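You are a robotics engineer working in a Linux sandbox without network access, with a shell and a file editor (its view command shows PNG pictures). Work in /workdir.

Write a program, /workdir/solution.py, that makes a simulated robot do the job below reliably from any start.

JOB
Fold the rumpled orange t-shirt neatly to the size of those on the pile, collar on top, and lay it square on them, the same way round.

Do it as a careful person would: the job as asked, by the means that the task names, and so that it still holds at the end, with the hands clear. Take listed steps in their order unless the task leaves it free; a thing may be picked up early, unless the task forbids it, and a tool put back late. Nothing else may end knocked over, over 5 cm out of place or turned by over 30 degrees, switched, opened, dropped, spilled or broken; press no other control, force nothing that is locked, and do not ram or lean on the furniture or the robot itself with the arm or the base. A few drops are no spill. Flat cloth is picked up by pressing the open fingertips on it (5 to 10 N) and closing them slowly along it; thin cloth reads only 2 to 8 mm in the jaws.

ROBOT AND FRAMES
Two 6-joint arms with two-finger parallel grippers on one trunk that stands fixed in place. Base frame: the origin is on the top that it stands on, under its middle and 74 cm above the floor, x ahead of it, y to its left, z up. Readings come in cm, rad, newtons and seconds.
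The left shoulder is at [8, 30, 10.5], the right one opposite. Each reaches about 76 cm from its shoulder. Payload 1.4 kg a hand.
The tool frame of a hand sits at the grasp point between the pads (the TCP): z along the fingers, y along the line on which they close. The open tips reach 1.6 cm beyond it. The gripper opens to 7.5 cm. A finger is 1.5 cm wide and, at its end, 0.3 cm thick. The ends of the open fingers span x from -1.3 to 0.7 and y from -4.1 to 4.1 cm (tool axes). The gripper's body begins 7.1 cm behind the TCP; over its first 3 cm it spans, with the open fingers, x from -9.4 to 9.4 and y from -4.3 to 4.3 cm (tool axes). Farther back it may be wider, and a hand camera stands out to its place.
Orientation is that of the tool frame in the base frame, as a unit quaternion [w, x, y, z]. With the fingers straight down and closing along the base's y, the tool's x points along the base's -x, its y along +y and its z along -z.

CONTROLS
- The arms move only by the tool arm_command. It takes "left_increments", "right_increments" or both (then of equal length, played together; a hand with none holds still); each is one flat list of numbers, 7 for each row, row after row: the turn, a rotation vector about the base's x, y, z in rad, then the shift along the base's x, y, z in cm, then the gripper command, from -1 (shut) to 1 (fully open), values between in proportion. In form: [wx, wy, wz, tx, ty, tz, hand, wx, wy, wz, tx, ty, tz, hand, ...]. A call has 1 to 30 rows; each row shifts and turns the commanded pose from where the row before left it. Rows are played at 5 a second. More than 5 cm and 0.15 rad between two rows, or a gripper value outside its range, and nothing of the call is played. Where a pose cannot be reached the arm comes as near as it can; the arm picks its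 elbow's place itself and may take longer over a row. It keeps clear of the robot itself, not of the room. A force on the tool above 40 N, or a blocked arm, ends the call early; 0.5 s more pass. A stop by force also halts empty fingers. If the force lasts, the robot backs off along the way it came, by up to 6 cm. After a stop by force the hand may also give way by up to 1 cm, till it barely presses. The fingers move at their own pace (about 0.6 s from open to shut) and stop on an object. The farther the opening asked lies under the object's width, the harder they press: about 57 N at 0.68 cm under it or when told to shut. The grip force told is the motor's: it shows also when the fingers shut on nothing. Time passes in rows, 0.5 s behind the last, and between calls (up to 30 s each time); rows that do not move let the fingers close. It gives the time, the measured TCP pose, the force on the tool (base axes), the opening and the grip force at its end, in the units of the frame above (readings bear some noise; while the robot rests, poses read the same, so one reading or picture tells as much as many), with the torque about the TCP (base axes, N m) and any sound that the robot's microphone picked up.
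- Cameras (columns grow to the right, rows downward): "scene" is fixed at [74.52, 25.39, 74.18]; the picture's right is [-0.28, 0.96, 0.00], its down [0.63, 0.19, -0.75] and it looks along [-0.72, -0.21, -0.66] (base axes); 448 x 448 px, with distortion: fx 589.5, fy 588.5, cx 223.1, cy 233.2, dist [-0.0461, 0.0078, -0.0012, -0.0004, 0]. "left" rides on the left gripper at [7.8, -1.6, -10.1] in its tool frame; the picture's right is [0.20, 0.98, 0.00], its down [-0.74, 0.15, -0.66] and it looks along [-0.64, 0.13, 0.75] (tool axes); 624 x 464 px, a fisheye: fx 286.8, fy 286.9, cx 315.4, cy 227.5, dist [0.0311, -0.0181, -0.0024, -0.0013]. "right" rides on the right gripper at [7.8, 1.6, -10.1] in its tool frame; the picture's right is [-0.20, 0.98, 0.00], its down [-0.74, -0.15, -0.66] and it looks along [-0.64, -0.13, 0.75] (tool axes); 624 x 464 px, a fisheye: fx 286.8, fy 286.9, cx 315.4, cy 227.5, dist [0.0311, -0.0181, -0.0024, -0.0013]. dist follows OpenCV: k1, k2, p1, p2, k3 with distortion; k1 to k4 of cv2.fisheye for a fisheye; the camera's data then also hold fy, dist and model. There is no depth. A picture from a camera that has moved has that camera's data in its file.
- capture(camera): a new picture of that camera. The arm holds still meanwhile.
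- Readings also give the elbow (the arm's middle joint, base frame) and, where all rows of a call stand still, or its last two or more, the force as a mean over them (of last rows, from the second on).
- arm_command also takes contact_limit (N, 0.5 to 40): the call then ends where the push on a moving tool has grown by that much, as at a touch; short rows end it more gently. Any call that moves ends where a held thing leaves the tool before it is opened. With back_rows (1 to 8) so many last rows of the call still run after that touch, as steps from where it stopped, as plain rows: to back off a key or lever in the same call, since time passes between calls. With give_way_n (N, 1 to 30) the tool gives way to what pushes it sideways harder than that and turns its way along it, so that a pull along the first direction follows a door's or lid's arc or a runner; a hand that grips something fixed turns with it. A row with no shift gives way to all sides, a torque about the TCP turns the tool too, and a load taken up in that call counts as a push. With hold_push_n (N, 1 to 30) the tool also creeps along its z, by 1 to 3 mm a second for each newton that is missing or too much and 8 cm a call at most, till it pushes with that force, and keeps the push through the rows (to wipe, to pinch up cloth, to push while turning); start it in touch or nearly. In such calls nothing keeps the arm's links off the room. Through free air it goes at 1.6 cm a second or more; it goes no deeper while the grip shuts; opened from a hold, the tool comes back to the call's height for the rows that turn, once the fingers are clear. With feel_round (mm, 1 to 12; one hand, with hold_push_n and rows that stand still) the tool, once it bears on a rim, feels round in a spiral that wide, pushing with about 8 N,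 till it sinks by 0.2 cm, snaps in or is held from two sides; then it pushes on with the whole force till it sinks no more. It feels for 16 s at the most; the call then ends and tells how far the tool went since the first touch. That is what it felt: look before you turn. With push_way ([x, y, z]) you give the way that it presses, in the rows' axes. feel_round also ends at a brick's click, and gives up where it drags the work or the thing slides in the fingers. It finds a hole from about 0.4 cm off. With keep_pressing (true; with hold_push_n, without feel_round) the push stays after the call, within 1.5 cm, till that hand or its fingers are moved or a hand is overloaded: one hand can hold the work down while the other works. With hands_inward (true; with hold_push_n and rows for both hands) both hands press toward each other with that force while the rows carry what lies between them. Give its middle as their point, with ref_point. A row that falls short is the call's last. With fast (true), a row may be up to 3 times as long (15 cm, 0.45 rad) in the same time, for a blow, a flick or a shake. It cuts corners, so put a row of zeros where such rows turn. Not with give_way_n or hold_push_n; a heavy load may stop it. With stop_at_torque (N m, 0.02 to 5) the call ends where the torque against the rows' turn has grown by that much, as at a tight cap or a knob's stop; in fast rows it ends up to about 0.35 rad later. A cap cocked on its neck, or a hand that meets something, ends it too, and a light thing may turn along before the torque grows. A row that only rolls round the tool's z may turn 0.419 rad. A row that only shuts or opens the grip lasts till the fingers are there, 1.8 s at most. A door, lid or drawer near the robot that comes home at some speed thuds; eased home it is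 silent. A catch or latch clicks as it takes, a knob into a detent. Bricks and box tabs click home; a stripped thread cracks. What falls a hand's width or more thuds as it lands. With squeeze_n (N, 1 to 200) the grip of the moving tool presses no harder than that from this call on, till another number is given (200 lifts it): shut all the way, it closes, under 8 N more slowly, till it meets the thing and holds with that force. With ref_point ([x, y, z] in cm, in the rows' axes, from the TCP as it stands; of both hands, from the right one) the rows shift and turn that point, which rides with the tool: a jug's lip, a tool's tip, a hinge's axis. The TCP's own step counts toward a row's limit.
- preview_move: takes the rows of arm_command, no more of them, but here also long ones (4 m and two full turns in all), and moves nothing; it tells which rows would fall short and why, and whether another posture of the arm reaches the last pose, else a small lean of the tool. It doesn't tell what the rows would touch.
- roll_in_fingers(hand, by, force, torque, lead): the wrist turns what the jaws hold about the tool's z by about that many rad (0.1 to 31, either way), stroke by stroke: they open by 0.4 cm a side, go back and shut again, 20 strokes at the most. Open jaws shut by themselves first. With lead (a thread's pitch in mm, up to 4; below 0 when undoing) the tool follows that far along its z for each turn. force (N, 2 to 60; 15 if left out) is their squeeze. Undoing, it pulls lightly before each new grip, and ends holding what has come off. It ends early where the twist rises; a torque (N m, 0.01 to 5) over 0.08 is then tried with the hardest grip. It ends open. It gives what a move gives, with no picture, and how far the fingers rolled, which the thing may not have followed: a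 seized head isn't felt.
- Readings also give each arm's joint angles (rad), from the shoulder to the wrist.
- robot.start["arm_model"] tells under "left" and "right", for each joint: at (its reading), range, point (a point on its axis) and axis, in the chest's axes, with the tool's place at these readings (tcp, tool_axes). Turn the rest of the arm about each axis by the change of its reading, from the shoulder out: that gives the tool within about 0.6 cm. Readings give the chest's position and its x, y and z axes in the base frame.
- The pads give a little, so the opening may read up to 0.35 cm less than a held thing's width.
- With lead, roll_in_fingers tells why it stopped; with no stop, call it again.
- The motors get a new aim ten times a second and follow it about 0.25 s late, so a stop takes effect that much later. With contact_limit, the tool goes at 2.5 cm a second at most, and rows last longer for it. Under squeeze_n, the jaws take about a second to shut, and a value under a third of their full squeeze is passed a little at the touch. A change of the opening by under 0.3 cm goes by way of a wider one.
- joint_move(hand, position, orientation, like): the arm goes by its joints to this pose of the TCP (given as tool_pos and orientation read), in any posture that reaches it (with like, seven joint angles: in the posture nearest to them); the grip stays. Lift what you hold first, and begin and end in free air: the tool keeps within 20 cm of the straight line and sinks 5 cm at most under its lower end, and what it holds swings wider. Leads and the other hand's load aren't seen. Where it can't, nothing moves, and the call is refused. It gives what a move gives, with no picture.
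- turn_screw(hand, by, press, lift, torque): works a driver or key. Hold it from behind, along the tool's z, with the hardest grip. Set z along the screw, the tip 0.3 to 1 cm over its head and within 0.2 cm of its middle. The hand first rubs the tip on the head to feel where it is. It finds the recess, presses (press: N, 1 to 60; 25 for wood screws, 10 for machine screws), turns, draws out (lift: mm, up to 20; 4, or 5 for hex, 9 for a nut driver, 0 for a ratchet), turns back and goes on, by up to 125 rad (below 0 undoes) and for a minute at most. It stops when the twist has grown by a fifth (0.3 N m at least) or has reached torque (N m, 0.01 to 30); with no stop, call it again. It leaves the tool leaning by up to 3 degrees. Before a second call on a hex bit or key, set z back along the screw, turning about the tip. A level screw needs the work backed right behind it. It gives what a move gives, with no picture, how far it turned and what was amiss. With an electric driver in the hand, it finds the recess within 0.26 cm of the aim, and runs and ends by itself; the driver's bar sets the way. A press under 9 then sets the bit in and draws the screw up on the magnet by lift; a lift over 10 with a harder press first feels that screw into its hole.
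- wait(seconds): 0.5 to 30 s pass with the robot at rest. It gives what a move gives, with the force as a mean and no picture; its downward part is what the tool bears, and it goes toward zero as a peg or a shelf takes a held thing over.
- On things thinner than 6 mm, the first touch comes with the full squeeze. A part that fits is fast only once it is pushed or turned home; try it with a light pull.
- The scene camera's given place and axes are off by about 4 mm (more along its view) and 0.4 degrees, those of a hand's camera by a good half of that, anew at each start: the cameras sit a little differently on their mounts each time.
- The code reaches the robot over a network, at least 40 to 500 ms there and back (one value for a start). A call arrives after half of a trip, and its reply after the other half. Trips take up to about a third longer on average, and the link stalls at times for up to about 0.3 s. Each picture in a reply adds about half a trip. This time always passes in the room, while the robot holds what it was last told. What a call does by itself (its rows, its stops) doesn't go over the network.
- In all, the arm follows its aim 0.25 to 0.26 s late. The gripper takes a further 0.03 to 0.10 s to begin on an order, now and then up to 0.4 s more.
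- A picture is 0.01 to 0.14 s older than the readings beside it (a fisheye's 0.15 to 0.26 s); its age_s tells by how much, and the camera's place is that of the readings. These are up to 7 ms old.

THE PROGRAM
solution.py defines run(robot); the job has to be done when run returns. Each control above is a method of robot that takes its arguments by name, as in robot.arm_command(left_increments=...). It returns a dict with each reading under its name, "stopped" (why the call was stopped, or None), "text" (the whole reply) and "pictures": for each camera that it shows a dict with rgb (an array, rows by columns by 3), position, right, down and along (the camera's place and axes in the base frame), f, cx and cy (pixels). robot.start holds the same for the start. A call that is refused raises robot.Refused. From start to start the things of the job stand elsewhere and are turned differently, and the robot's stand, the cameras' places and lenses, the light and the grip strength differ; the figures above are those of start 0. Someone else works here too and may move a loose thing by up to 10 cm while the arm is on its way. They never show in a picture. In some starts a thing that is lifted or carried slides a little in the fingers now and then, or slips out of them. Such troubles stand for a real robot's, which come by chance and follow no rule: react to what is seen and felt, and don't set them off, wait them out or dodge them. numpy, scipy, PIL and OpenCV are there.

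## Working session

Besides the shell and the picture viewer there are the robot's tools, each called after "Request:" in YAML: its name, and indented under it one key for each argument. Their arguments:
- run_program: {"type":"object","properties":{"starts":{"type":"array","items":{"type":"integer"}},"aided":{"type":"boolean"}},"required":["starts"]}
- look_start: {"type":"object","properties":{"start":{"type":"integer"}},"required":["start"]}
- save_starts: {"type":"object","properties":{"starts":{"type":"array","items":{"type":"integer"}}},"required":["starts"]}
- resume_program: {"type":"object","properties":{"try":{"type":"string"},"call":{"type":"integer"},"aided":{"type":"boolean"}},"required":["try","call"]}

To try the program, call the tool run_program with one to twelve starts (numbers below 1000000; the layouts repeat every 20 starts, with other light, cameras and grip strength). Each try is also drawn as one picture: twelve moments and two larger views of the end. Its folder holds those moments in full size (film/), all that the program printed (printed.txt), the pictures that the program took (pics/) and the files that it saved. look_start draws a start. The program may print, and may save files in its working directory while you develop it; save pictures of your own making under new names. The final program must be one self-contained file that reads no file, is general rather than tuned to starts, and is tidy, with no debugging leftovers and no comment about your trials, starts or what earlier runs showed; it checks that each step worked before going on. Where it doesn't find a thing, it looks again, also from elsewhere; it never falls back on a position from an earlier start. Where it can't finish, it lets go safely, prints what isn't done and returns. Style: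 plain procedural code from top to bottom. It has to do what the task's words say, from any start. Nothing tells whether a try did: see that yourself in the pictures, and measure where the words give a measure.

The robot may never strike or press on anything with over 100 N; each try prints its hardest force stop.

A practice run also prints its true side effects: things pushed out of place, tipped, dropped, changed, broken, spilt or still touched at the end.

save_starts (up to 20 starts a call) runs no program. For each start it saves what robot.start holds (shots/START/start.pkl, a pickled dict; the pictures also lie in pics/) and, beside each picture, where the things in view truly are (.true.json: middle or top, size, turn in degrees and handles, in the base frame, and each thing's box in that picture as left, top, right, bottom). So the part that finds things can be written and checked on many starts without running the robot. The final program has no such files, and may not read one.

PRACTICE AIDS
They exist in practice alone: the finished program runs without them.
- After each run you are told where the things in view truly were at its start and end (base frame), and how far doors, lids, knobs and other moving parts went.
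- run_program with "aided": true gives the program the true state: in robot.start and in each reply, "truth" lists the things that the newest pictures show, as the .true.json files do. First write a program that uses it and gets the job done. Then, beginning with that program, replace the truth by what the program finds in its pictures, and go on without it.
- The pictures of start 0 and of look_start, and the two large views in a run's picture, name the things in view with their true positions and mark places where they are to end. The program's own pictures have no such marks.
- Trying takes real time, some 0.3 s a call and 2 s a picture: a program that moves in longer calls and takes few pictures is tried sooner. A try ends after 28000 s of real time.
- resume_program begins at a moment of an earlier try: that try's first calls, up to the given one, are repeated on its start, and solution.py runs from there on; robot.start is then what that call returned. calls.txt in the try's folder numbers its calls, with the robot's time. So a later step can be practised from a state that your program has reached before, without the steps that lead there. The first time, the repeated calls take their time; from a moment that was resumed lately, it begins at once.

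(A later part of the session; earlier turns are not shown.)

```bash
cd /workdir; cat dev/kin.py dev/see.py dev/mot.py
```

```text
import itertools
from types import SimpleNamespace

import cv2
import numpy as np
from scipy import ndimage as ndi
from scipy.optimize import least_squares
from scipy.spatial.transform import Rotation as Rot

HANDS = ("left", "right")
SIDE = {"left": 1, "right": -1}
UP = np.array([0.0, 0.0, 1.0])
DOWN = np.diag([-1.0, 1.0, -1.0])
UPPER, FORE, WRIST, FORE_BEND = 26.4, 25.225, 7.4, 1.811
TCP_FROM_WRIST = np.array([4.4, 0.0, 16.63])
LOW = np.array([-2.58, -1.536, 0.6, -1.536, 0.035, -2.059])
HIGH = np.array([3.02, 2.059, 3.054, 1.536, 3.107, 2.059])


def unit(v):
    v = np.asarray(v, float)
    return v / max(np.linalg.norm(v), 1e-9)


def spin(axis, degrees):
    c, s = np.cos(np.radians(degrees)), np.sin(np.radians(degrees))
    return np.array({"x": [[1, 0, 0], [0, c, -s], [0, s, c]], "y": [[c, 0, s], [0, 1, 0], [-s, 0, c]],
                     "z": [[c, -s, 0], [s, c, 0], [0, 0, 1]]}[axis])


def heading(v):
    return float(np.degrees(np.arctan2(v[1], v[0])))


def toward(degrees):
    return np.array([np.cos(np.radians(degrees)), np.sin(np.radians(degrees))])


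def wrap(degrees):
    return (degrees + 180.0) % 360.0 - 180.0


def at(xy, z):
    return np.array([xy[0], xy[1], z], float)


def foot(hand):
    return np.array([6.0, 30.0 * SIDE[hand], 10.5])


def joints_for(hand, pos, rot):
    """Joint angles that put the tool at a pose; out of reach, the elbow's angle lies beyond its stop."""
    wrist = np.asarray(pos, float) - rot @ TCP_FROM_WRIST - foot(hand)
    yaw = np.arctan2(wrist[1], wrist[0])
    out = np.array([np.cos(yaw), np.sin(yaw), 0.0])
    across = np.array([-out[1], out[0], 0.0])
    along = rot[:, 2]
    pitch = np.arctan2(along[2], along @ out)
    r = wrist @ out - 2.0 - WRIST * np.cos(pitch)
    z = wrist[2] - WRIST * np.sin(pitch)
    cos_bend = (r * r + z * z - UPPER ** 2 - FORE ** 2) / (2 * UPPER * FORE)
    bend = np.arccos(np.clip(cos_bend, -1, 0.99)) - 5 * max(cos_bend - 0.99, 0)
    upper = np.arctan2(z, r) + np.arctan2(FORE * np.sin(bend), UPPER + FORE * np.cos(bend))
    q1 = np.pi / 2 - upper
    q2 = FORE_BEND - q1 - (upper - bend)
    q3 = np.pi / 2 - q1 - q2 - pitch
    q4 = np.pi / 2 + SIDE[hand] * np.arcsin(np.clip(along @ across, -1, 1))
    level = np.sin(pitch) * out - np.cos(pitch) * UP
    q5 = SIDE[hand] * np.arctan2(rot[:, 1] @ level, rot[:, 0] @ level)
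    return np.array([-SIDE[hand] * yaw, q1, q2, q3, q4, q5])


def chain(hand, q):
    """Shoulder, elbow, two wrist points and TCP for these joint angles, and the tool's axes."""
    s = SIDE[hand]
    out = np.array([np.cos(q[0]), -s * np.sin(q[0]), 0.0])
    pitches = (np.pi / 2 - q[1], FORE_BEND - q[1] - q[2], np.pi / 2 - q[1] - q[2] - q[3])
    points = [foot(hand) + 2.0 * out]
    for length, pitch in zip((UPPER, FORE, WRIST), pitches):
        points.append(points[-1] + length * (np.cos(pitch) * out + np.sin(pitch) * UP))
    yaw, pitch, sway, roll = np.degrees([-s * q[0], -pitches[2] - np.pi / 2, s * (q[4] - np.pi / 2), s * q[5]])
    rot = spin("z", yaw) @ spin("y", pitch) @ spin("x", sway) @ spin("z", roll) @ DOWN
    return np.array(points + [points[-1] + rot @ TCP_FROM_WRIST]), rot


def matrix(quat):
    return Rot.from_quat([quat[1], quat[2], quat[3], quat[0]]).as_matrix()


# ---------------------------------------------------------------- cameras

SCALE = 5.0
CORNER = np.array([-10.0, -56.0])
GRID = CORNER + np.stack(np.mgrid[0:300, 0:560], -1) / SCALE
JOINT_DOUBT = np.array([0.006, 0.008, 0.008, 0.05, 0.05, 0.05])
MOUNT_DOUBT = np.array([0.004, 0.004, 0.004, 0.2, 0.2, 0.2])
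FOOT_DOUBT = np.array([0.006, 0.02, 0.005, 1.0, 0.7, 0.4])
JOINT_PLAY = 0.003


def pixel(xy):
    """Row and column of table points in the top view."""
    return (np.asarray(xy, float)[..., :2] - CORNER) * SCALE


def sample(image, xy, order=1):
    return ndi.map_coordinates(np.asarray(image, np.float32), np.moveaxis(pixel(np.atleast_2d(xy)), -1, 0),
                               order=order, mode="nearest")


def disc(radius):
    return cv2.getStructuringElement(cv2.MORPH_ELLIPSE, (2 * int(round(radius * SCALE)) + 1,) * 2)


def morph(mask, how, radius):
    return cv2.morphologyEx(mask.astype(np.uint8), how, disc(radius)) > 0


def rays(picture, pixels):
    """Viewing directions of pixels, in the camera's own axes."""
    lens = np.array([[picture["f"], 0, picture["cx"]], [0, picture["fy"], picture["cy"]], [0, 0, 1.0]])
    undistort = cv2.fisheye.undistortPoints if picture["model"] == "fisheye" else cv2.undistortPoints
    flat = undistort(np.array(pixels, float).reshape(-1, 1, 2), lens, np.array(picture["dist"], float))[:, 0]
    ways = np.c_[flat, np.ones(len(flat))]
    return ways / np.linalg.norm(ways, axis=1, keepdims=True)


def project(view, points):
    """Columns and rows at which a view shows points; far outside where it cannot show them."""
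    picture, k = view.picture, view.picture["dist"]
    x, y, z = np.moveaxis((points - view.origin) @ view.axes, -1, 0)
    if picture["model"] == "fisheye":
        r = np.hypot(x, y) + 1e-9
        angle = np.arctan2(r, z)
        gain = angle * np.polyval([k[3], k[2], k[1], k[0], 1], angle * angle) / r
        a, b, seen = x * gain, y * gain, angle < 1.05
    else:
        x, y = x / np.maximum(z, 1), y / np.maximum(z, 1)
        r2 = x * x + y * y
        gain = np.polyval([k[4], k[1], k[0], 1], r2)
        a = x * gain + 2 * k[2] * x * y + k[3] * (r2 + 2 * x * x)
        b = y * gain + k[2] * (r2 + 2 * y * y) + 2 * k[3] * x * y
        seen = r2 < 1
    return (np.where(seen, picture["f"] * a + picture["cx"], -99).astype(np.float32),
            np.where(seen, picture["fy"] * b + picture["cy"], -99).astype(np.float32))


def tones(rgb):
    """Red against green and blue against green, which hardly change with the light, and the brightness."""
    r, g, b = np.moveaxis(cv2.GaussianBlur(np.asarray(rgb, np.float32), (0, 0), 0.8) + 2, -1, 0)
    return np.log(r / g), np.log(b / g), r, g


def colours(rgb, mat_tone):
    """Masks of the mat, the wood, the orange cloth and its print, judged against the mat's colour."""
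    red, blue, r, g = tones(rgb)
    red, blue = red - mat_tone[0], blue - mat_tone[1]
    return SimpleNamespace(mat=(red < 0.2) & (red > -0.25) & (abs(blue) < 0.16) & (g > 18),
                           wood=(red > 0.45) & (red < 0.75) & (blue < 0) & (r > 60),
                           warm=(red > 0.58) & (blue < -0.12) & (r > 28),
                           orange=(red - blue > 1.03) & (red > 0.66) & (r > 28),
                           blue=(blue > 0.42) & (red < 0.35) & (g > 25), glow=red - blue)


def mat_lines(picture, kinds):
    """Straight borders between mat and wood: the outward normal of each one's viewing plane, and its end rays."""
    red = tones(picture["rgb"])[2]
    mat = cv2.morphologyEx(kinds.mat.astype(np.uint8), cv2.MORPH_OPEN, np.ones((3, 3)))
    steps = np.arange(-3, 4.1, 0.5)
    edge, beyond = np.zeros((0, 2)), np.zeros((0, 2))
    for contour in cv2.findContours(mat, cv2.RETR_EXTERNAL, cv2.CHAIN_APPROX_NONE)[0]:
        if len(contour) < 100:
            continue
        border = contour[:, 0].astype(float)
        run = np.roll(border, -4, 0) - np.roll(border, 4, 0)
        out = np.c_[-run[:, 1], run[:, 0]] / (np.linalg.norm(run, axis=1, keepdims=True) + 1e-9)
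        across = np.moveaxis(border[:, None] + out[:, None] * steps[:, None], -1, 0)[::-1]
        profile = ndi.map_coordinates(red, across, order=1)
        dark, rise = profile[:, :1], profile[:, -3:].max(1, keepdims=True) - profile[:, :1]
        offset = steps[-1] + 0.25 - 0.5 * np.clip((profile - dark) / (rise + 1e-6), 0, 1).sum(1, keepdims=True)
        good = (ndi.map_coordinates(kinds.wood, across[:, :, -1], order=0) > 0) & (rise[:, 0] > 25)
        good &= np.hypot(border[:, 0] - picture["cx"], border[:, 1] - picture["cy"]) < 1.04 * picture["f"]
        edge = np.vstack([edge, (border + out * offset)[good][::2]])
        beyond = np.vstack([beyond, (border + out * 5)[good][::2]])
    if len(edge) < 25:
        return []
    edge, beyond, lines = rays(picture, edge), rays(picture, beyond), []
    chance = np.random.default_rng(0)
    while len(edge) >= 25 and len(lines) < 4:
        normals = np.cross(*edge[chance.integers(len(edge), size=(2, 300))])
        normals = normals[np.linalg.norm(normals, axis=1) > 0.03]
        near = abs(normals @ edge.T) < np.linalg.norm(normals, axis=1, keepdims=True) * 0.6 / picture["f"]
        if not len(near) or near.sum(1).max() < 25:
            break
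        on = near[near.sum(1).argmax()]
        _, run, normal = np.linalg.svd(edge[on], full_matrices=False)[2]
        ends = edge[on][[(edge[on] @ run).argmin(), (edge[on] @ run).argmax()]]
        lines.append((normal * np.sign((beyond[on] @ normal).sum()), ends - np.outer(ends @ normal, normal)))
        rest = abs(edge @ normal) > 2.5 / picture["f"]
        edge, beyond = edge[rest], beyond[rest]
    return lines


def make_view(name, picture, reading):
    """A picture with its camera's pose as the robot reads it, and the mat's borders in it."""
    red, blue, _, g = tones(picture["rgb"])
    green = (red < -0.15) & (blue < -0.03) & (g > 30)
    mat_tone = (np.median(red[green]), np.median(blue[green])) if green.sum() > 1500 else (-0.33, -0.23)
    view = SimpleNamespace(name=name, picture=picture, mat_tone=mat_tone, lines=[],
                           origin=np.array(picture["position"], float),
                           axes=np.array([picture["right"], picture["down"], picture["along"]], float).T)
    pos, rot = np.zeros(3), np.eye(3)
    if name in HANDS:
        pos, rot = np.array(reading[name + "_tool_pos"]), matrix(reading[name + "_orientation"])
        view.joints = joints_for(name, pos, rot)
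    view.mount = (rot.T @ (view.origin - pos), rot.T @ view.axes)
    for normal, ends in mat_lines(picture, colours(picture["rgb"], mat_tone)):
        facing = heading(view.axes @ normal)
        if abs(wrap(4 * facing)) < 80:
            view.lines.append((int(round(facing / 90)) % 4, ends))
    return view


def true_pose(hand, joints, errors):
    """Where a tool truly is at these joint readings. The errors: six of joints, six of camera, six of the foot."""
    points, rot = chain(hand, joints + errors[:6])
    lean = cv2.Rodrigues(errors[12:15].copy())[0]
    return foot(hand) + errors[15:] + lean @ (points[-1] - foot(hand)), lean @ rot


def camera_pose(view, errors, play):
    """Where a view's camera truly was, given the lasting errors and the joints' play in this view."""
    pos, rot = true_pose(view.name, view.joints + play, errors) if view.name in HANDS else (np.zeros(3), np.eye(3))
    return pos + rot @ (view.mount[0] + errors[9:12]), rot @ view.mount[1] @ cv2.Rodrigues(errors[6:9].copy())[0]


def line_misses(view, errors, play, mat):
    """By how much, in units of their precision, a view's borders miss the mat's four sides."""
    origin, axes = camera_pose(view, errors, play)
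    misses = [np.zeros(0)]
    for side, ends in view.lines:
        out = toward(mat[4] + 90 * side)
        misses.append(ends @ axes.T @ unit(at(out * origin[2], mat[side] - out @ origin[:2])) / 0.0012)
    return np.concatenate(misses)


def slopes(function, x):
    value = function(x)
    return value, np.array([(function(x + 1e-5 * step) - value) / 1e-5 for step in np.eye(len(x))]).T


def distrust(misses, limit):
    """A variance for each miss that grows fast for borders which miss by more than the limit."""
    return np.repeat(1 + (misses.reshape(-1, 2) ** 2).mean(1) ** 2 / limit ** 4 * (1 + limit ** 2), 2)


def calibrate(cell, views):
    """Finds the errors of arms and cameras, and the mat's sides, that fit all views together."""
    names = HANDS + ("scene",)
    arm = np.r_[JOINT_DOUBT, MOUNT_DOUBT, FOOT_DOUBT]
    doubt = np.r_[arm, arm, 1.7 * arm, [99.0] * 4, 0.5]
    x = np.r_[np.zeros(54), [25.0] * 4, 0.0]
    for limit in (None, None, None, None, 150, 100, 70, 50, 30, 20, 15):
        weight, pull = np.diag(doubt ** -2.0), -x / doubt ** 2
        for view in (view for view in views if view.lines):
            own = np.r_[18 * names.index(view.name) + np.arange(18), 54:59]
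            misses, slope = slopes(lambda v: line_misses(view, v[:18], np.zeros(6), v[18:]), x[own])
            noise = np.diag(distrust(misses, limit) if limit else 400 + misses ** 2 / 4)
            trust = np.linalg.inv(noise + JOINT_PLAY ** 2 * slope[:, :6] @ slope[:, :6].T)
            weight[np.ix_(own, own)] += slope.T @ trust @ slope
            pull[own] -= slope.T @ trust @ misses
        x = x + np.linalg.solve(weight, pull)
    cell.errors, cell.mat = dict(zip(names, x[:54].reshape(3, 18))), x[54:]


def register(cell, view):
    """Corrects a view's pose by the calibration and by the mat's borders that it shows."""
    errors, play = cell.errors[view.name], np.zeros(6)
    for limit in (40, 20, 8, 4) if view.name in HANDS and view.lines else ():
        misses, slope = slopes(lambda v: line_misses(view, errors, v, cell.mat), play)
        trusted = slope.T / distrust(misses, limit)
        play = play - np.linalg.solve(trusted @ slope + np.eye(6) / JOINT_PLAY ** 2,
                                      trusted @ misses + play / JOINT_PLAY ** 2)
    view.origin, view.axes = camera_pose(view, errors, play)
    view.play = play
    return view


def from_above(view, height):
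    """The view as it would look from straight above if all it shows lay at this height."""
    points = np.dstack([GRID, np.full(GRID.shape[:2], height)])
    rgb = cv2.remap(np.ascontiguousarray(view.picture["rgb"]), *project(view, points), cv2.INTER_LINEAR)
    top = colours(rgb, view.mat_tone)
    top.rgb = rgb
    top.seen = morph(rgb.any(2), cv2.MORPH_ERODE, 0.4)
    top.sharp = view.picture["f"] * (view.origin[2] - height) / ((points - view.origin) ** 2).sum(2)
    return top


# ---------------------------------------------------------------- moving

TIP = 1.6
WIDEST = 7.5
LOOSE, LEVEL = (0.7, 1.0, 1.0), (0.7, 1.0, 12.0)
BALL_SIZES = np.array([5.5, 6.2, 4.5, 3.7, 3.7, 5.3, 4.8, 3.5, 3.5, 4.9, 3.9, 3.8, 3.3, 2.4, 2.4, 2, 2, 2.2, 1.6, 1.8])
HAND_BALLS = np.array([[-4.4, 0, -11.5], [-7.8, 2.7, -8], [-7.8, -2.7, -8], [-1, 2.7, -8], [-1, -2.7, -8],
                       [-1.5, 0, -4.5], [0, 0, -1], [8.1, -1.8, -10.6]])
REST = {"left": np.array([-0.3, -0.1, 1.4, 1.42, 1.57, 0.5]), "right": np.array([0.0, -0.1, 1.4, 1.42, 1.57, 0.5])}


class Trouble(Exception):
    """A step that cannot be done as planned."""


def facing(yaw, lean, bank):
    """Fingers down and the hand's camera looking along yaw; the fingertips lean that way and bank to its left."""
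    return spin("z", yaw) @ spin("y", -lean) @ spin("x", bank) @ DOWN


def posture(cell, hand, tip, angles):
    """The joint readings at which the fingertips truly are at this place, facing by these angles."""
    errors, rot = cell.errors[hand], facing(*angles)
    lean = cv2.Rodrigues(errors[12:15].copy())[0]
    pos = foot(hand) + lean.T @ (tip - TIP * rot[:, 2] - foot(hand) - errors[15:])
    return joints_for(hand, pos, lean.T @ rot) - errors[:6]


def tip_pose(cell, hand, q):
    pos, rot = true_pose(hand, q, cell.errors[hand])
    return pos + TIP * rot[:, 2], Rot.from_matrix(rot @ DOWN).as_euler("ZYX", degrees=True) * [1, -1, 1]


def measured_joints(cell, hand):
    return joints_for(hand, cell.reading[hand + "_tool_pos"], matrix(cell.reading[hand + "_orientation"]))


def aimed_tip(cell, hand):
    return tip_pose(cell, hand, cell.aim[hand])[0]


def true_tip(cell, hand):
    return tip_pose(cell, hand, measured_joints(cell, hand))[0]


def balls(hand, q):
    """Middles of the balls that cover an arm, from its foot to its camera."""
    (shoulder, elbow, wrist, knuckle, tcp), rot = chain(hand, q)
    raised = np.cross([wrist - elbow, knuckle - wrist], [SIDE[hand] * np.sin(q[0]), np.cos(q[0]), 0])
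    quarters = np.arange(1, 5)[:, None] / 4
    return np.vstack([foot(hand) - 5 * UP, shoulder, shoulder + quarters * (elbow - shoulder),
                      elbow + quarters * (wrist - elbow) + 0.16 * (1 - quarters) * raised[0],
                      knuckle, knuckle + 0.95 * raised[1], tcp + (HAND_BALLS * [1, SIDE[hand], 1]) @ rot.T])


def rooms(cell, joints):
    """The room (cm) that arms in these postures leave to all around them, and their joints' way to the stops."""
    arms, size = {hand: balls(hand, joints.get(hand, cell.aim[hand])) for hand in HANDS}, BALL_SIZES
    room = [(np.linalg.norm(arms["left"][:, None] - arms["right"], axis=2) - size[:, None] - size).ravel()]
    for hand, q in joints.items():
        arm = arms[hand]
        off_pile = np.maximum(abs(arm - cell.keep_off[0]) - cell.keep_off[1], 0)
        room += [(np.linalg.norm(arm[10:, None] - arm[:5], axis=2) - size[10:, None] - size[:5]).ravel(),
                 np.hypot(arm[:, 0], arm[:, 1]) - size - np.interp(arm[:, 2], [9, 17], [5, 1.5]),
                 (np.minimum(arm[:, 2], np.linalg.norm(off_pile, axis=1) - 0.5) - size)[[9, 12, 13, 14, 15, 16, 19]],
                 arm[2:, 1] - size[2:] - cell.wall, 15 * (q - LOW - 0.03), 15 * (HIGH - 0.03 - q)]
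    return np.concatenate(room)


def room_along(cell, paths):
    return min(rooms(cell, dict(zip(paths, joints))).min() for joints in zip(*paths.values()))


def arrange(cell, tips, wishes, guess, firmness):
    """Angles near the wished ones at which the hands reach these places with room to spare; joints; the cost."""
    def joints(angles):
        return {hand: posture(cell, hand, tips[hand], own) for hand, own in zip(tips, angles.reshape(-1, 3))}

    def misses(angles):
        return np.r_[((angles.reshape(-1, 3) - wishes) * firmness).ravel() / 30,
                     2 * np.maximum(1.5 - rooms(cell, joints(angles)), 0)]

    best = least_squares(lambda change: misses(np.ravel(guess) + change), np.zeros(np.size(guess)), x_scale=8,
                         ftol=1e-3, max_nfev=30)
    angles = guess + best.x.reshape(-1, 3)
    return angles, joints(angles), best.cost


def part_way(knots, marks, share):
    return np.array([np.interp(share * marks[-1], marks, column) for column in knots.T])


def plan(cell, ways, pace, ends, firmness):
    """Joint paths that lead fingertips through waypoints in step, while the hands turn through the given angles."""
    places, first = zip(*(tip_pose(cell, hand, cell.aim[hand]) for hand in ways))
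    knots = np.array([np.vstack([place, way]) for place, way in zip(places, ways.values())])
    marks = np.r_[0, np.cumsum(np.linalg.norm(np.diff(knots, axis=1), axis=2).max(0) + 1e-6)]
    turns = [np.unwrap(np.vstack([own, ends.get(hand, own)]), period=360, axis=0) for hand, own in zip(ways, first)]
    angles = wished = np.array(first)
    paths = {hand: [] for hand in ways}
    for share in np.linspace(0, 1, int(np.ceil(marks[-1] / pace - 1e-3)) + 1)[1:]:
        tips = {hand: part_way(way, marks, share) for hand, way in zip(ways, knots)}
        before, wished = wished, np.array([part_way(turn, np.arange(len(turn)), share) for turn in turns])
        angles, joints, _ = arrange(cell, tips, wished, angles + wished - before, firmness)
        for hand in ways:
            paths[hand].append(joints[hand])
    return paths


def sweep(cell, goals, pace=4.5):
    """Joint paths that go straight to these postures."""
    steps = 1
    for hand, goal in goals.items():
        path = np.c_[np.linspace(cell.aim[hand], goal, 12), np.zeros(12)]
        rows = 11 * np.array([row_between(hand, a, b) for a, b in zip(path, path[1:])])
        steps = max(steps, np.linalg.norm(rows[:, :3], axis=1).max() / 0.145,
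                    np.linalg.norm(rows[:, 3:6], axis=1).max() / pace)
    return {hand: np.linspace(cell.aim[hand], goal, int(np.ceil(steps)) + 1)[1:] for hand, goal in goals.items()}


def play(cell, paths, gaps=None, rest=0, **options):
    """Plays joint paths, one row a step or more where a step is long. A gap is a number or one for each step."""
    steps = max(len(path) for path in paths.values()) + rest
    gaps = {hand: np.atleast_1d((gaps or {}).get(hand, cell.gap[hand])) for hand in paths}
    states = [{hand: np.r_[cell.aim[hand], cell.gap[hand]] for hand in paths}]
    for i in range(steps):
        old = states[-1]
        new = {hand: np.r_[path[min(i, len(path) - 1)], gaps[hand][min(i, len(gaps[hand]) - 1)]]
               for hand, path in paths.items()}
        for pieces in range(1, 99):
            between = [{hand: old[hand] + (new[hand] - old[hand]) * k / pieces for hand in paths}
                       for k in range(pieces + 1)]
            rows = np.array([row_between(hand, a[hand], b[hand])
                             for a, b in zip(between, between[1:]) for hand in paths])
            if np.linalg.norm(rows[:, :3], axis=1).max() < 0.149 and np.linalg.norm(rows[:, 3:6], axis=1).max() < 4.95:
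                break
        states += between[1:]
    for first in range(0, len(states) - 1, 30):
        part = states[first:first + 31]
        rows = {hand + "_increments": [v for a, b in zip(part, part[1:]) for v in row_between(hand, a[hand], b[hand])]
                for hand in paths}
        cell.reading = cell.robot.arm_command(**rows, **options)
        astray = "out of reach" in cell.reading["text"]
        for hand in paths:
            cell.aim[hand], cell.gap[hand] = part[-1][hand][:6], part[-1][hand][6]
            astray |= np.linalg.norm(chain(hand, cell.aim[hand])[0][-1] - cell.reading[hand + "_tool_pos"]) > 5
        if cell.reading["stopped"] or astray:
            for hand in paths:
                cell.aim[hand] = measured_joints(cell, hand)
            raise Trouble(cell.reading["stopped"] or "a move fell short")


def row_between(hand, old, new):
    (before, old_rot), (after, new_rot) = chain(hand, old), chain(hand, new)
    return [float(v) for v in (*Rot.from_matrix(new_rot @ old_rot.T).as_rotvec(), *(after[-1] - before[-1]),
                               np.clip(2 * new[6] / WIDEST - 1, -1, 1))]


def glide(cell, ways, pace=3.0, ends=None, firmness=LOOSE, **how):
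    play(cell, plan(cell, ways, pace, ends or {}, firmness), **how)


def swing(cell, goals, **how):
    """Takes empty hands to postures; where the straight way is not clear, they first draw back one by one."""
    def retreat(hand):
        return sweep(cell, {hand: REST[hand]})

    for hand in sorted(goals, key=lambda hand: -room_along(cell, retreat(hand))):
        least = min(rooms(cell, goals).min(), rooms(cell, cell.aim).min(), 0.3)
        if room_along(cell, sweep(cell, goals)) < least - 0.3:
            play(cell, retreat(hand))
    play(cell, sweep(cell, goals), **how)


def look(cell, name):
    return make_view(name, cell.robot.capture(camera=name)["pictures"][name], cell.reading)
```

```bash
cd /workdir; cat dev/find.py dev/dbg.py dev/dbg2.py dev/hook.py dev/emb.py dev/v.py dev/dl.sh
```

```text
# ---------------------------------------------------------------- finding the shirt

HALF_PATTERN = np.array([[16, 0], [16, 26.3], [20.1, 25.2], [24.6, 33.2], [14.2, 39.3], [6.6, 42.2], [5.3, 43.4]])
PATTERN = np.vstack([HALF_PATTERN, [0, 42.2], HALF_PATTERN[::-1] * [-1, 1]])
PATTERN_MIDDLE = np.array([0.0, 22.0])
BADGE = np.array([0.0, 28.5])


def on_mat(cell, points, margin):
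    return np.all([points @ toward(cell.mat[4] + 90 * side) < cell.mat[side] - margin for side in range(4)], axis=0)


def largest(mask):
    labels = ndi.label(mask)[0]
    return labels == 1 + np.argmax(np.bincount(labels.ravel(), minlength=2)[1:])


def area(mask):
    return mask.sum() / SCALE ** 2


def distances(mask):
    """How far (cm) each place lies outside a mask; negative inside."""
    return np.where(mask, 0.5 - ndi.distance_transform_edt(mask), ndi.distance_transform_edt(~mask) - 0.5) / SCALE


def border(mask):
    contours = cv2.findContours(mask.astype(np.uint8), cv2.RETR_EXTERNAL, cv2.CHAIN_APPROX_NONE)[0]
    return CORNER + max(contours, key=len)[:, 0, ::-1] / SCALE


def hull(mask):
    return cv2.fillConvexPoly(mask.astype(np.uint8), cv2.convexHull(cv2.findNonZero(mask.astype(np.uint8))), 1) > 0


def silhouette(cell, views, height=0.3):
    """The cloth on the mat: its mask, where the views tell anything, its outline and the print that shows."""
    tops = [from_above(view, height) for view in views]
    vote = sum(top.sharp ** 2 * top.seen * (1.0 * (top.warm | top.blue) - 1.5 * top.mat) for top in tops)
    vote = vote * on_mat(cell, GRID, 0.6)
    mask = ndi.binary_fill_holes(largest(morph(morph(vote > 0, cv2.MORPH_OPEN, 0.4), cv2.MORPH_CLOSE, 0.6)))
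    if area(mask) < 12:
        return None
    mask = ndi.binary_fill_holes(mask | hull(mask) & morph(mask, cv2.MORPH_DILATE, 2.5) & (vote >= 0))
    known = morph(vote != 0, cv2.MORPH_CLOSE, 0.6) | mask
    rim = border(mask)
    inner, pale = morph(mask, cv2.MORPH_ERODE, 1.0), []
    for top in tops:
        cloth = inner & ndi.binary_fill_holes(top.warm | top.blue)
        if cloth.any():
            pale.append(cloth & (top.glow < np.median(top.glow[cloth]) - 0.35))
    return SimpleNamespace(mask=mask, known=known, outside=distances(mask), middle=GRID[mask].mean(0),
                           rim=rim[sample(morph(known, cv2.MORPH_ERODE, 0.6), rim) > 0.5],
                           badge=GRID[mask & morph(np.any([top.blue for top in tops], axis=0), cv2.MORPH_OPEN, 0.4)],
                           printed=max(map(area, pale), default=0))


def pattern_distances():
    cut = np.zeros((400, 400), np.uint8)
    cv2.fillPoly(cut, [np.round(16 * ((PATTERN - PATTERN_MIDDLE) * SCALE + 200)[:, ::-1]).astype(np.int32)], 1, shift=4)
    return distances(cut > 0) + 0.5 / SCALE


PATTERN_DISTANCES = pattern_distances()
PATTERN_RIM = np.vstack([np.linspace(a, b, int(np.linalg.norm(b - a) / 1.5) + 1, endpoint=False)
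                         for a, b in zip(PATTERN, np.roll(PATTERN, -1, 0))])


def warp(lie):
    """A lie tells how the shirt lies: its middle, its turn, its fold's heading and offset, its shear and stretch."""
    return spin("z", lie[2])[:2, :2] @ [[1 + lie[6] / 100, lie[5] / 100], [lie[5] / 100, 1 + lie[7] / 100]]


def past_fold(lie, points):
    return points @ toward(lie[3]) - lie[4]


def mirrored(lie, points):
    return points - 2 * past_fold(lie, points)[..., None] * toward(lie[3])


def unfolded(lie, marks):
    return lie[:2] + (np.asarray(marks, float) - PATTERN_MIDDLE) @ warp(lie).T


def on_table(lie, marks):
    points = unfolded(lie, marks)
    return np.where(past_fold(lie, points)[..., None] > 0, mirrored(lie, points), points)


def in_pattern(lie, points):
    return (points - lie[:2]) @ np.linalg.inv(warp(lie)).T + PATTERN_MIDDLE


def off_pattern(lie, points):
    pixels = (in_pattern(lie, np.atleast_2d(points)) - PATTERN_MIDDLE) * SCALE + 200
    return ndi.map_coordinates(PATTERN_DISTANCES, np.moveaxis(pixels, -1, 0), order=1, mode="nearest")


def off_shirt(lie, points):
    return np.maximum(np.minimum(off_pattern(lie, points), off_pattern(lie, mirrored(lie, points))),
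                      past_fold(lie, points))


def straight_edges(cloth):
    """Heading and offset of the longest straight pieces of the outline that have nearly all cloth behind them."""
    found, inside = [], GRID[::5, ::5][cloth.mask[::5, ::5]]
    for way in np.arange(-180, 180, 2.0):
        offsets = np.percentile(inside @ toward(way), 92) + np.arange(0, 8, 0.3)
        counts = (abs(cloth.rim @ toward(way) - offsets[:, None]) < 0.6).sum(1)
        found.append((counts.max() * (1.5 - 0.5 * toward(way)[0]), way, offsets[counts.argmax()]))
    edges = []
    for _, way, offset in sorted(found, reverse=True):
        if all(abs(wrap(way - other)) > 20 for other, _ in edges):
            edges.append((way, offset))
    return edges[:3]


def rough_lies(cloth):
    """The lies, with one of the outline's straight edges for a fold, that cover the cloth best."""
    table = np.stack(np.mgrid[-35:85, -70:85], -1).astype(float)
    stamp = np.stack(np.mgrid[-30:31, -30:31], -1).astype(float)
    lies = []
    for edge in straight_edges(cloth):
        fold, found = np.r_[0, 0, 0, edge], []
        past = past_fold(fold, table) > 0
        points = np.where(past[..., None], mirrored(fold, table), table)
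        worth = sample(cloth.mask, points) * np.where(past, 0.3, 1) - 2 * sample(cloth.known & ~cloth.mask, points)
        for turn in range(0, 360, 10):
            shape = off_pattern(np.r_[0, 0, turn, np.zeros(5)], stamp) < 0
            score = cv2.matchTemplate(worth.astype(np.float32), shape.astype(np.float32), cv2.TM_CCORR)
            place = table[np.unravel_index(score.argmax(), score.shape)] + 30
            found.append((score.max(), np.r_[place, turn, edge, 0, 0, 0]))
        peaks = [own for i, own in enumerate(found) if own[0] >= max(found[i - 1][0], found[(i + 1) % 36][0])]
        lies += [lie for _, lie in sorted(peaks, key=lambda peak: -peak[0])[:5]]
    return lies


def fit_shirt(cloth):
    """The lie of a smooth shirt with one fold that matches the silhouette best, and the places that differ."""
    bare = -distances(cloth.known & ~cloth.mask)

    def misses(lie):
        return np.r_[off_shirt(lie, cloth.rim[::5]), np.maximum(sample(bare, on_table(lie, PATTERN_RIM)), 0),
                     np.repeat(lie[5:] * [0.1, 0.2, 0.2], 4)]

    def differing(lie):
        return morph(cloth.known & ((off_shirt(lie, GRID) < 0) != cloth.mask), cv2.MORPH_OPEN, 0.2)

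    def badness(lie):
        astray = np.linalg.norm(cloth.badge - on_table(lie, BADGE), axis=1) > 7
        return area(differing(lie)) + 10 * area(astray)

    lie = min((least_squares(misses, lie, loss="cauchy", f_scale=1.0, ftol=1e-3, diff_step=None, max_nfev=40).x
               for lie in rough_lies(cloth)), key=badness)
    return lie, badness(lie)


def block(mask, near):
    """The rectangle that a folded shirt fills. Its way, toward the collar, lies within 45 degrees of near."""
    rim, points = border(mask), GRID[mask]

    def crispness(turn):
        counts = [np.histogram((rim - rim.mean(0)) @ toward(own), 600, (-30, 30))[0] for own in (turn, turn + 90)]
        return (ndi.gaussian_filter1d(np.array(counts, float), 3) ** 2).sum()

    turn = max(near + np.arange(-44.75, 45, 0.5), key=crispness)
    axes = np.array([toward(turn), toward(turn + 90)])
    low, high = np.percentile(points @ axes.T, [2, 98], axis=0)
    middle, size = (low + high) / 2 @ axes, (high - low) / 0.96
    return SimpleNamespace(middle=middle, way=axes[0], side=axes[1], length=size[0], width=size[1],
                           filled=area(mask) / size.prod(), jut=(abs((rim - middle) @ axes.T) - size / 2).max())


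def pile_height(cell, views):
    """The height at which the views agree on where the blue print beside the mat lies, or None."""
    heights, tracks = np.arange(0, 12, 0.05), []
    for view in views:
        top = from_above(view, 3.0)
        blue = ndi.binary_fill_holes(largest(top.blue & ~on_mat(cell, GRID, 0)))
        if area(blue) > 8 and top.warm[abs(distances(blue) - 2) < 0.3].mean() > 0.4:
            sight = at(GRID[blue].mean(0), 3.0) - view.origin
            tracks.append(view.origin + np.outer(heights - view.origin[2], sight / sight[2]))
    if len(tracks) < 3:
        return None
    scatter = np.minimum(np.linalg.norm(tracks - np.median(tracks, axis=0), axis=2), 2).mean(0)
    return heights[scatter.argmin()] if scatter.min() < 1.2 else None


def pile_in(cell, view, height):
    """The top of the pile beside the mat, or None where the view does not show it."""
    top = from_above(view, height - 0.5)
    labels = ndi.label(morph(top.orange, cv2.MORPH_OPEN, 0.4))[0]
    mask = hull(labels == np.argmax(np.bincount(labels[~on_mat(cell, GRID, 0) & (labels > 0)], minlength=1)))
    if not 200 < area(mask) < 650 or area(mask & top.blue) < 8:
        return None
    badge = GRID[mask & top.blue].mean(0)
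    pile = block(mask, heading(GRID[mask].mean(0) - badge))
    pile.mask, pile.top, pile.badge = mask, height, badge
    return pile


# ---------------------------------------------------------------- practice only
import time as _time, pickle as _pickle
np.set_printoptions(precision=2, suppress=True, linewidth=220)
DBG = SimpleNamespace(n=0, truth=None, t0=_time.time(), k=0)
def log(*a):
    with open('log.txt', 'a') as f: print(*a, file=f)
def shirt():
    return DBG.truth
def _truth(r):
    for x in r.get('truth') or []:
        if x['name'] == 'orange t-shirt': DBG.truth = x; return {k: x[k] for k in x if k not in ('name', 'box')}
class Spy:
    def __init__(self, robot):
        self.robot = robot; self.start = robot.start; self.Refused = robot.Refused; _truth(robot.start); self.cell = None
    def __getattr__(self, k):
        def f(**kw):
            DBG.n += 1; r = getattr(self.robot, k)(**kw); log('#', DBG.n, k, r['text'][:300].replace('\n', ' ') if k == 'preview_move' else ''); return r
        return f
    def capture(self, camera):
        DBG.n += 1; r = self.robot.capture(camera=camera); log('#', DBG.n, 'cap', camera, _truth(r) or ''); return r
    def arm_command(self, **kw):
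        DBG.n += 1; r = self.robot.arm_command(**kw); s = ''
        for h in HANDS:
            if h + '_increments' in kw:
                rows = np.reshape(kw[h + '_increments'], (-1, 7)); want = chain(h, self.cell.aim[h])[0][-1] + rows[:, 3:6].sum(0)
                q = joints_for(h, r[h + '_tool_pos'], matrix(r[h + '_orientation']))
                s += f" | {h[0]} tip {tip_pose(self.cell, h, q)[0].round(1)} {tip_pose(self.cell, h, q)[1].round().astype(int)} err {(r[h + '_tool_pos'] - want).round(1)} F {np.round(r[h + '_ft_force']).astype(int)} gap {r[h + '_finger_gap']}"
        extra = [l for l in r['text'].split('\n') if not l.startswith(('left_', 'right_', 'chest', 'clock', 'left joints', 'right joints', 'stops so', 'hardest'))]
        log('#', DBG.n, 't', r['clock'], 'real', round(_time.time() - DBG.t0), 'rows', len(rows), s, *extra)
        return r
def dump(name, obj):
    _pickle.dump(obj, open(f'{DBG.n:03d}_{name}.pkl', 'wb'))
def show(name, rgb):
    cv2.imwrite(f'{DBG.n:03d}_{name}.jpg', np.ascontiguousarray(rgb[..., ::-1]), [cv2.IMWRITE_JPEG_QUALITY, 93])
def fuse(views,height=0.3):
    tops=[from_above(v,height) for v in views]
    w=[t.sharp**6*t.seen*(1e-3+(t.warm|t.blue|t.mat|t.wood))+1e-12 for t in tops]
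    return (sum(x[...,None]*t.rgb for x,t in zip(w,tops))/sum(w)[...,None]).astype('u1')
def draw(views,cloth=None,lie=None,points=(),text='',polys=(),height=.3):
    im=np.ascontiguousarray(fuse(views,height)); px=lambda p:np.round(pixel(p)[...,::-1]).astype(np.int32)
    if cloth is not None:
        r=px(cloth.rim); im[r[:,1],r[:,0]]=(255,255,255)
    if lie is not None: cv2.polylines(im,[px(on_table(lie,PATTERN_RIM))],True,(0,0,255))
    for p in polys: cv2.polylines(im,[px(p)],True,(0,255,255))
    for p,c in zip(points,((255,0,0),(0,255,0),(255,255,0),(255,0,255))*9): cv2.circle(im,tuple(int(v) for v in px(p)),4,c,-1)
    im=np.ascontiguousarray(im[60:,30:520]); cv2.putText(im,text,(4,32),0,.45,(255,255,255),1)
    return im
def _hook(name):
    def deco(f):
        old=globals()[name]; globals()[name]=lambda *a,**k:f(old,*a,**k)
    return deco
def rect(b): return np.array([b.middle+i*b.length/2*b.way+j*b.width/2*b.side for i,j in((1,1),(1,-1),(-1,-1),(-1,1))])
@_hook('play')
def _(old,cell,paths,*a,**how):
    r=room_along(cell,paths)
    if r<0.7: log('ROOM',round(r,1),[(divmod(int(x.argmin()),20),float(x.min().round(1))) for x in (rooms(cell,dict(zip(paths,j))) for j in zip(*paths.values())) if x.min()<.7][:6])
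    if cell.reading['clock']>DBG.limit: raise RuntimeError('time')
    old(cell,paths,*a,**how)
DBG.limit=420
@_hook('learn_cell')
def _(old,cell):
    cell.robot.cell=cell; v=old(cell); log('mat',cell.mat); dump('cal',(cell.errors,cell.mat)); dump('calviews',v); return v
@_hook('silhouette')
def _(old,cell,views,height=.3):
    dump('views',views); c=old(cell,views,height); DBG.pic=dict(views=views,cloth=c,height=height); DBG.at=DBG.n
    if c: log('cloth',round(area(c.mask)),'printed',c.printed)
    show('top',draw(**DBG.pic)); return c
@_hook('fit_shirt')
def _(old,c):
    lie,bad=old(c); log('fit',lie,round(bad),'creases',-past_fold(lie, unfolded(lie, [[0, 2], [0, 38]]))); DBG.pic.update(lie=lie,text=f'bad {bad:.0f}'); show('top',draw(**DBG.pic)); return lie,bad
@_hook('best_hold')
def _(old,*a):
    r=old(*a); log('hold',r); DBG.pic['text']+=f' rank {r[0]}'; return r
@_hook('pinch')
def _(old,cell,spots,**k):
    a,c=pinch_angles(cell,spots); log('pinch',[s[0] for s in spots.values()],a.round().tolist(),round(c,2))
    if DBG.at==DBG.n: show('top',draw(points=[s[0] for s in spots.values()],**DBG.pic))
    return old(cell,spots,**k)
@_hook('block')
def _(old,*a):
    b=old(*a); log('block',b.middle,heading(b.way),np.round([b.length,b.width,b.filled,b.jut],2)); return b
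@_hook('pile_in')
def _(old,cell,view,height):
    dump('pile',view); p=old(cell,view,height); log('pile',height,p and p.badge)
    show('top',draw([view],polys=[rect(p),border(p.mask)] if p else [],height=height-.5)); return p
for _n in ('spread','shake_out','hang_and_lay','fold_far_side','fold_in_half','stack','put_down'):
    _hook(_n)(lambda old,*a,_n=_n,**k:(log('==',_n,DBG.n),old(*a,**k))[1])
@_hook('run')
def _(old,robot):
    try: old(Spy(robot))
    except Exception:
        import traceback; log(traceback.format_exc()); print('FAILED')
import sys,pickle,glob,numpy as np
out='\nCAL=['
for d in sys.argv[1:]:
    e,m=pickle.load(open(glob.glob(f'runs/{d}/*_cal.pkl')[0],'rb'))
    import json; p=json.load(open(f'runs/{d}/pics/000_scene.json'))['position']
    out+=repr((p,{k:v.round(5).tolist() for k,v in e.items()},m.round(3).tolist()))+','
out+=''']
def recall(cell):
    p=cell.robot.capture(camera='scene')['pictures']['scene']['position']
    _,e,m=min(CAL,key=lambda c:np.linalg.norm(np.array(c[0])-p))
    cell.errors={k:np.array(v) for k,v in e.items()}; cell.mat=np.array(m); cell.pile=np.array([28.5,-cell.mat[3]-11.5]); cell.wall=-cell.mat[3]-27
'''
open('dev/calib.py','w').write(out)
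import sys,pickle,glob,os,time
sys.path.insert(0,'/workdir/dev')
for f in ('kin','see','mot','find','job','dbg','dbg2'): exec(compile(open(f'/workdir/dev/{f}.py').read(),f'/workdir/dev/{f}.py','exec'))
log=print
from mont import mont
def load(run,start,k=-1,what='views'):
    return pickle.load(open(sorted(glob.glob(f'/workdir/runs/{run:03d}_start{start}/*_{what}.pkl'))[k],'rb'))
def cell_of(run,start):
    e,m=load(run,start,0,'cal'); return SimpleNamespace(errors=e,mat=m,aim=dict(REST),keep_off=np.array([[28.5,-m[3]-11.5,0],[12,10,2]]),wall=-m[3]-27)
def zoom(v,x0,x1,y0,y1,s=10,h=.3,grid=False):
    X,Y=np.mgrid[x0:x1:1/s,y0:y1:1/s]; P=np.dstack([X,Y,X*0+h])
    im=cv2.remap(np.ascontiguousarray(v.picture['rgb'][...,::-1]),*project(v,P),cv2.INTER_CUBIC)
    if grid:
        for x in range(int(np.ceil(x0/5))*5,int(x1),5): cv2.line(im,(0,int((x-x0)*s)),(8,int((x-x0)*s)),(255,255,255)); cv2.putText(im,str(x),(9,int((x-x0)*s)+4),0,.35,(255,255,255))
        for y in range(int(np.ceil(y0/5))*5,int(y1),5): cv2.line(im,(int((y-y0)*s),0),(int((y-y0)*s),8),(255,255,255)); cv2.putText(im,str(y),(int((y-y0)*s)-6,18),0,.35,(255,255,255))
    return im
grep -v cap ${1:-/tmp/dry/log.txt} | sed 's/err[^|]*gap/g/g; s/real [0-9]*//; s/  */ /g; s/tip //g' | cut -c1-${2:-170}
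```

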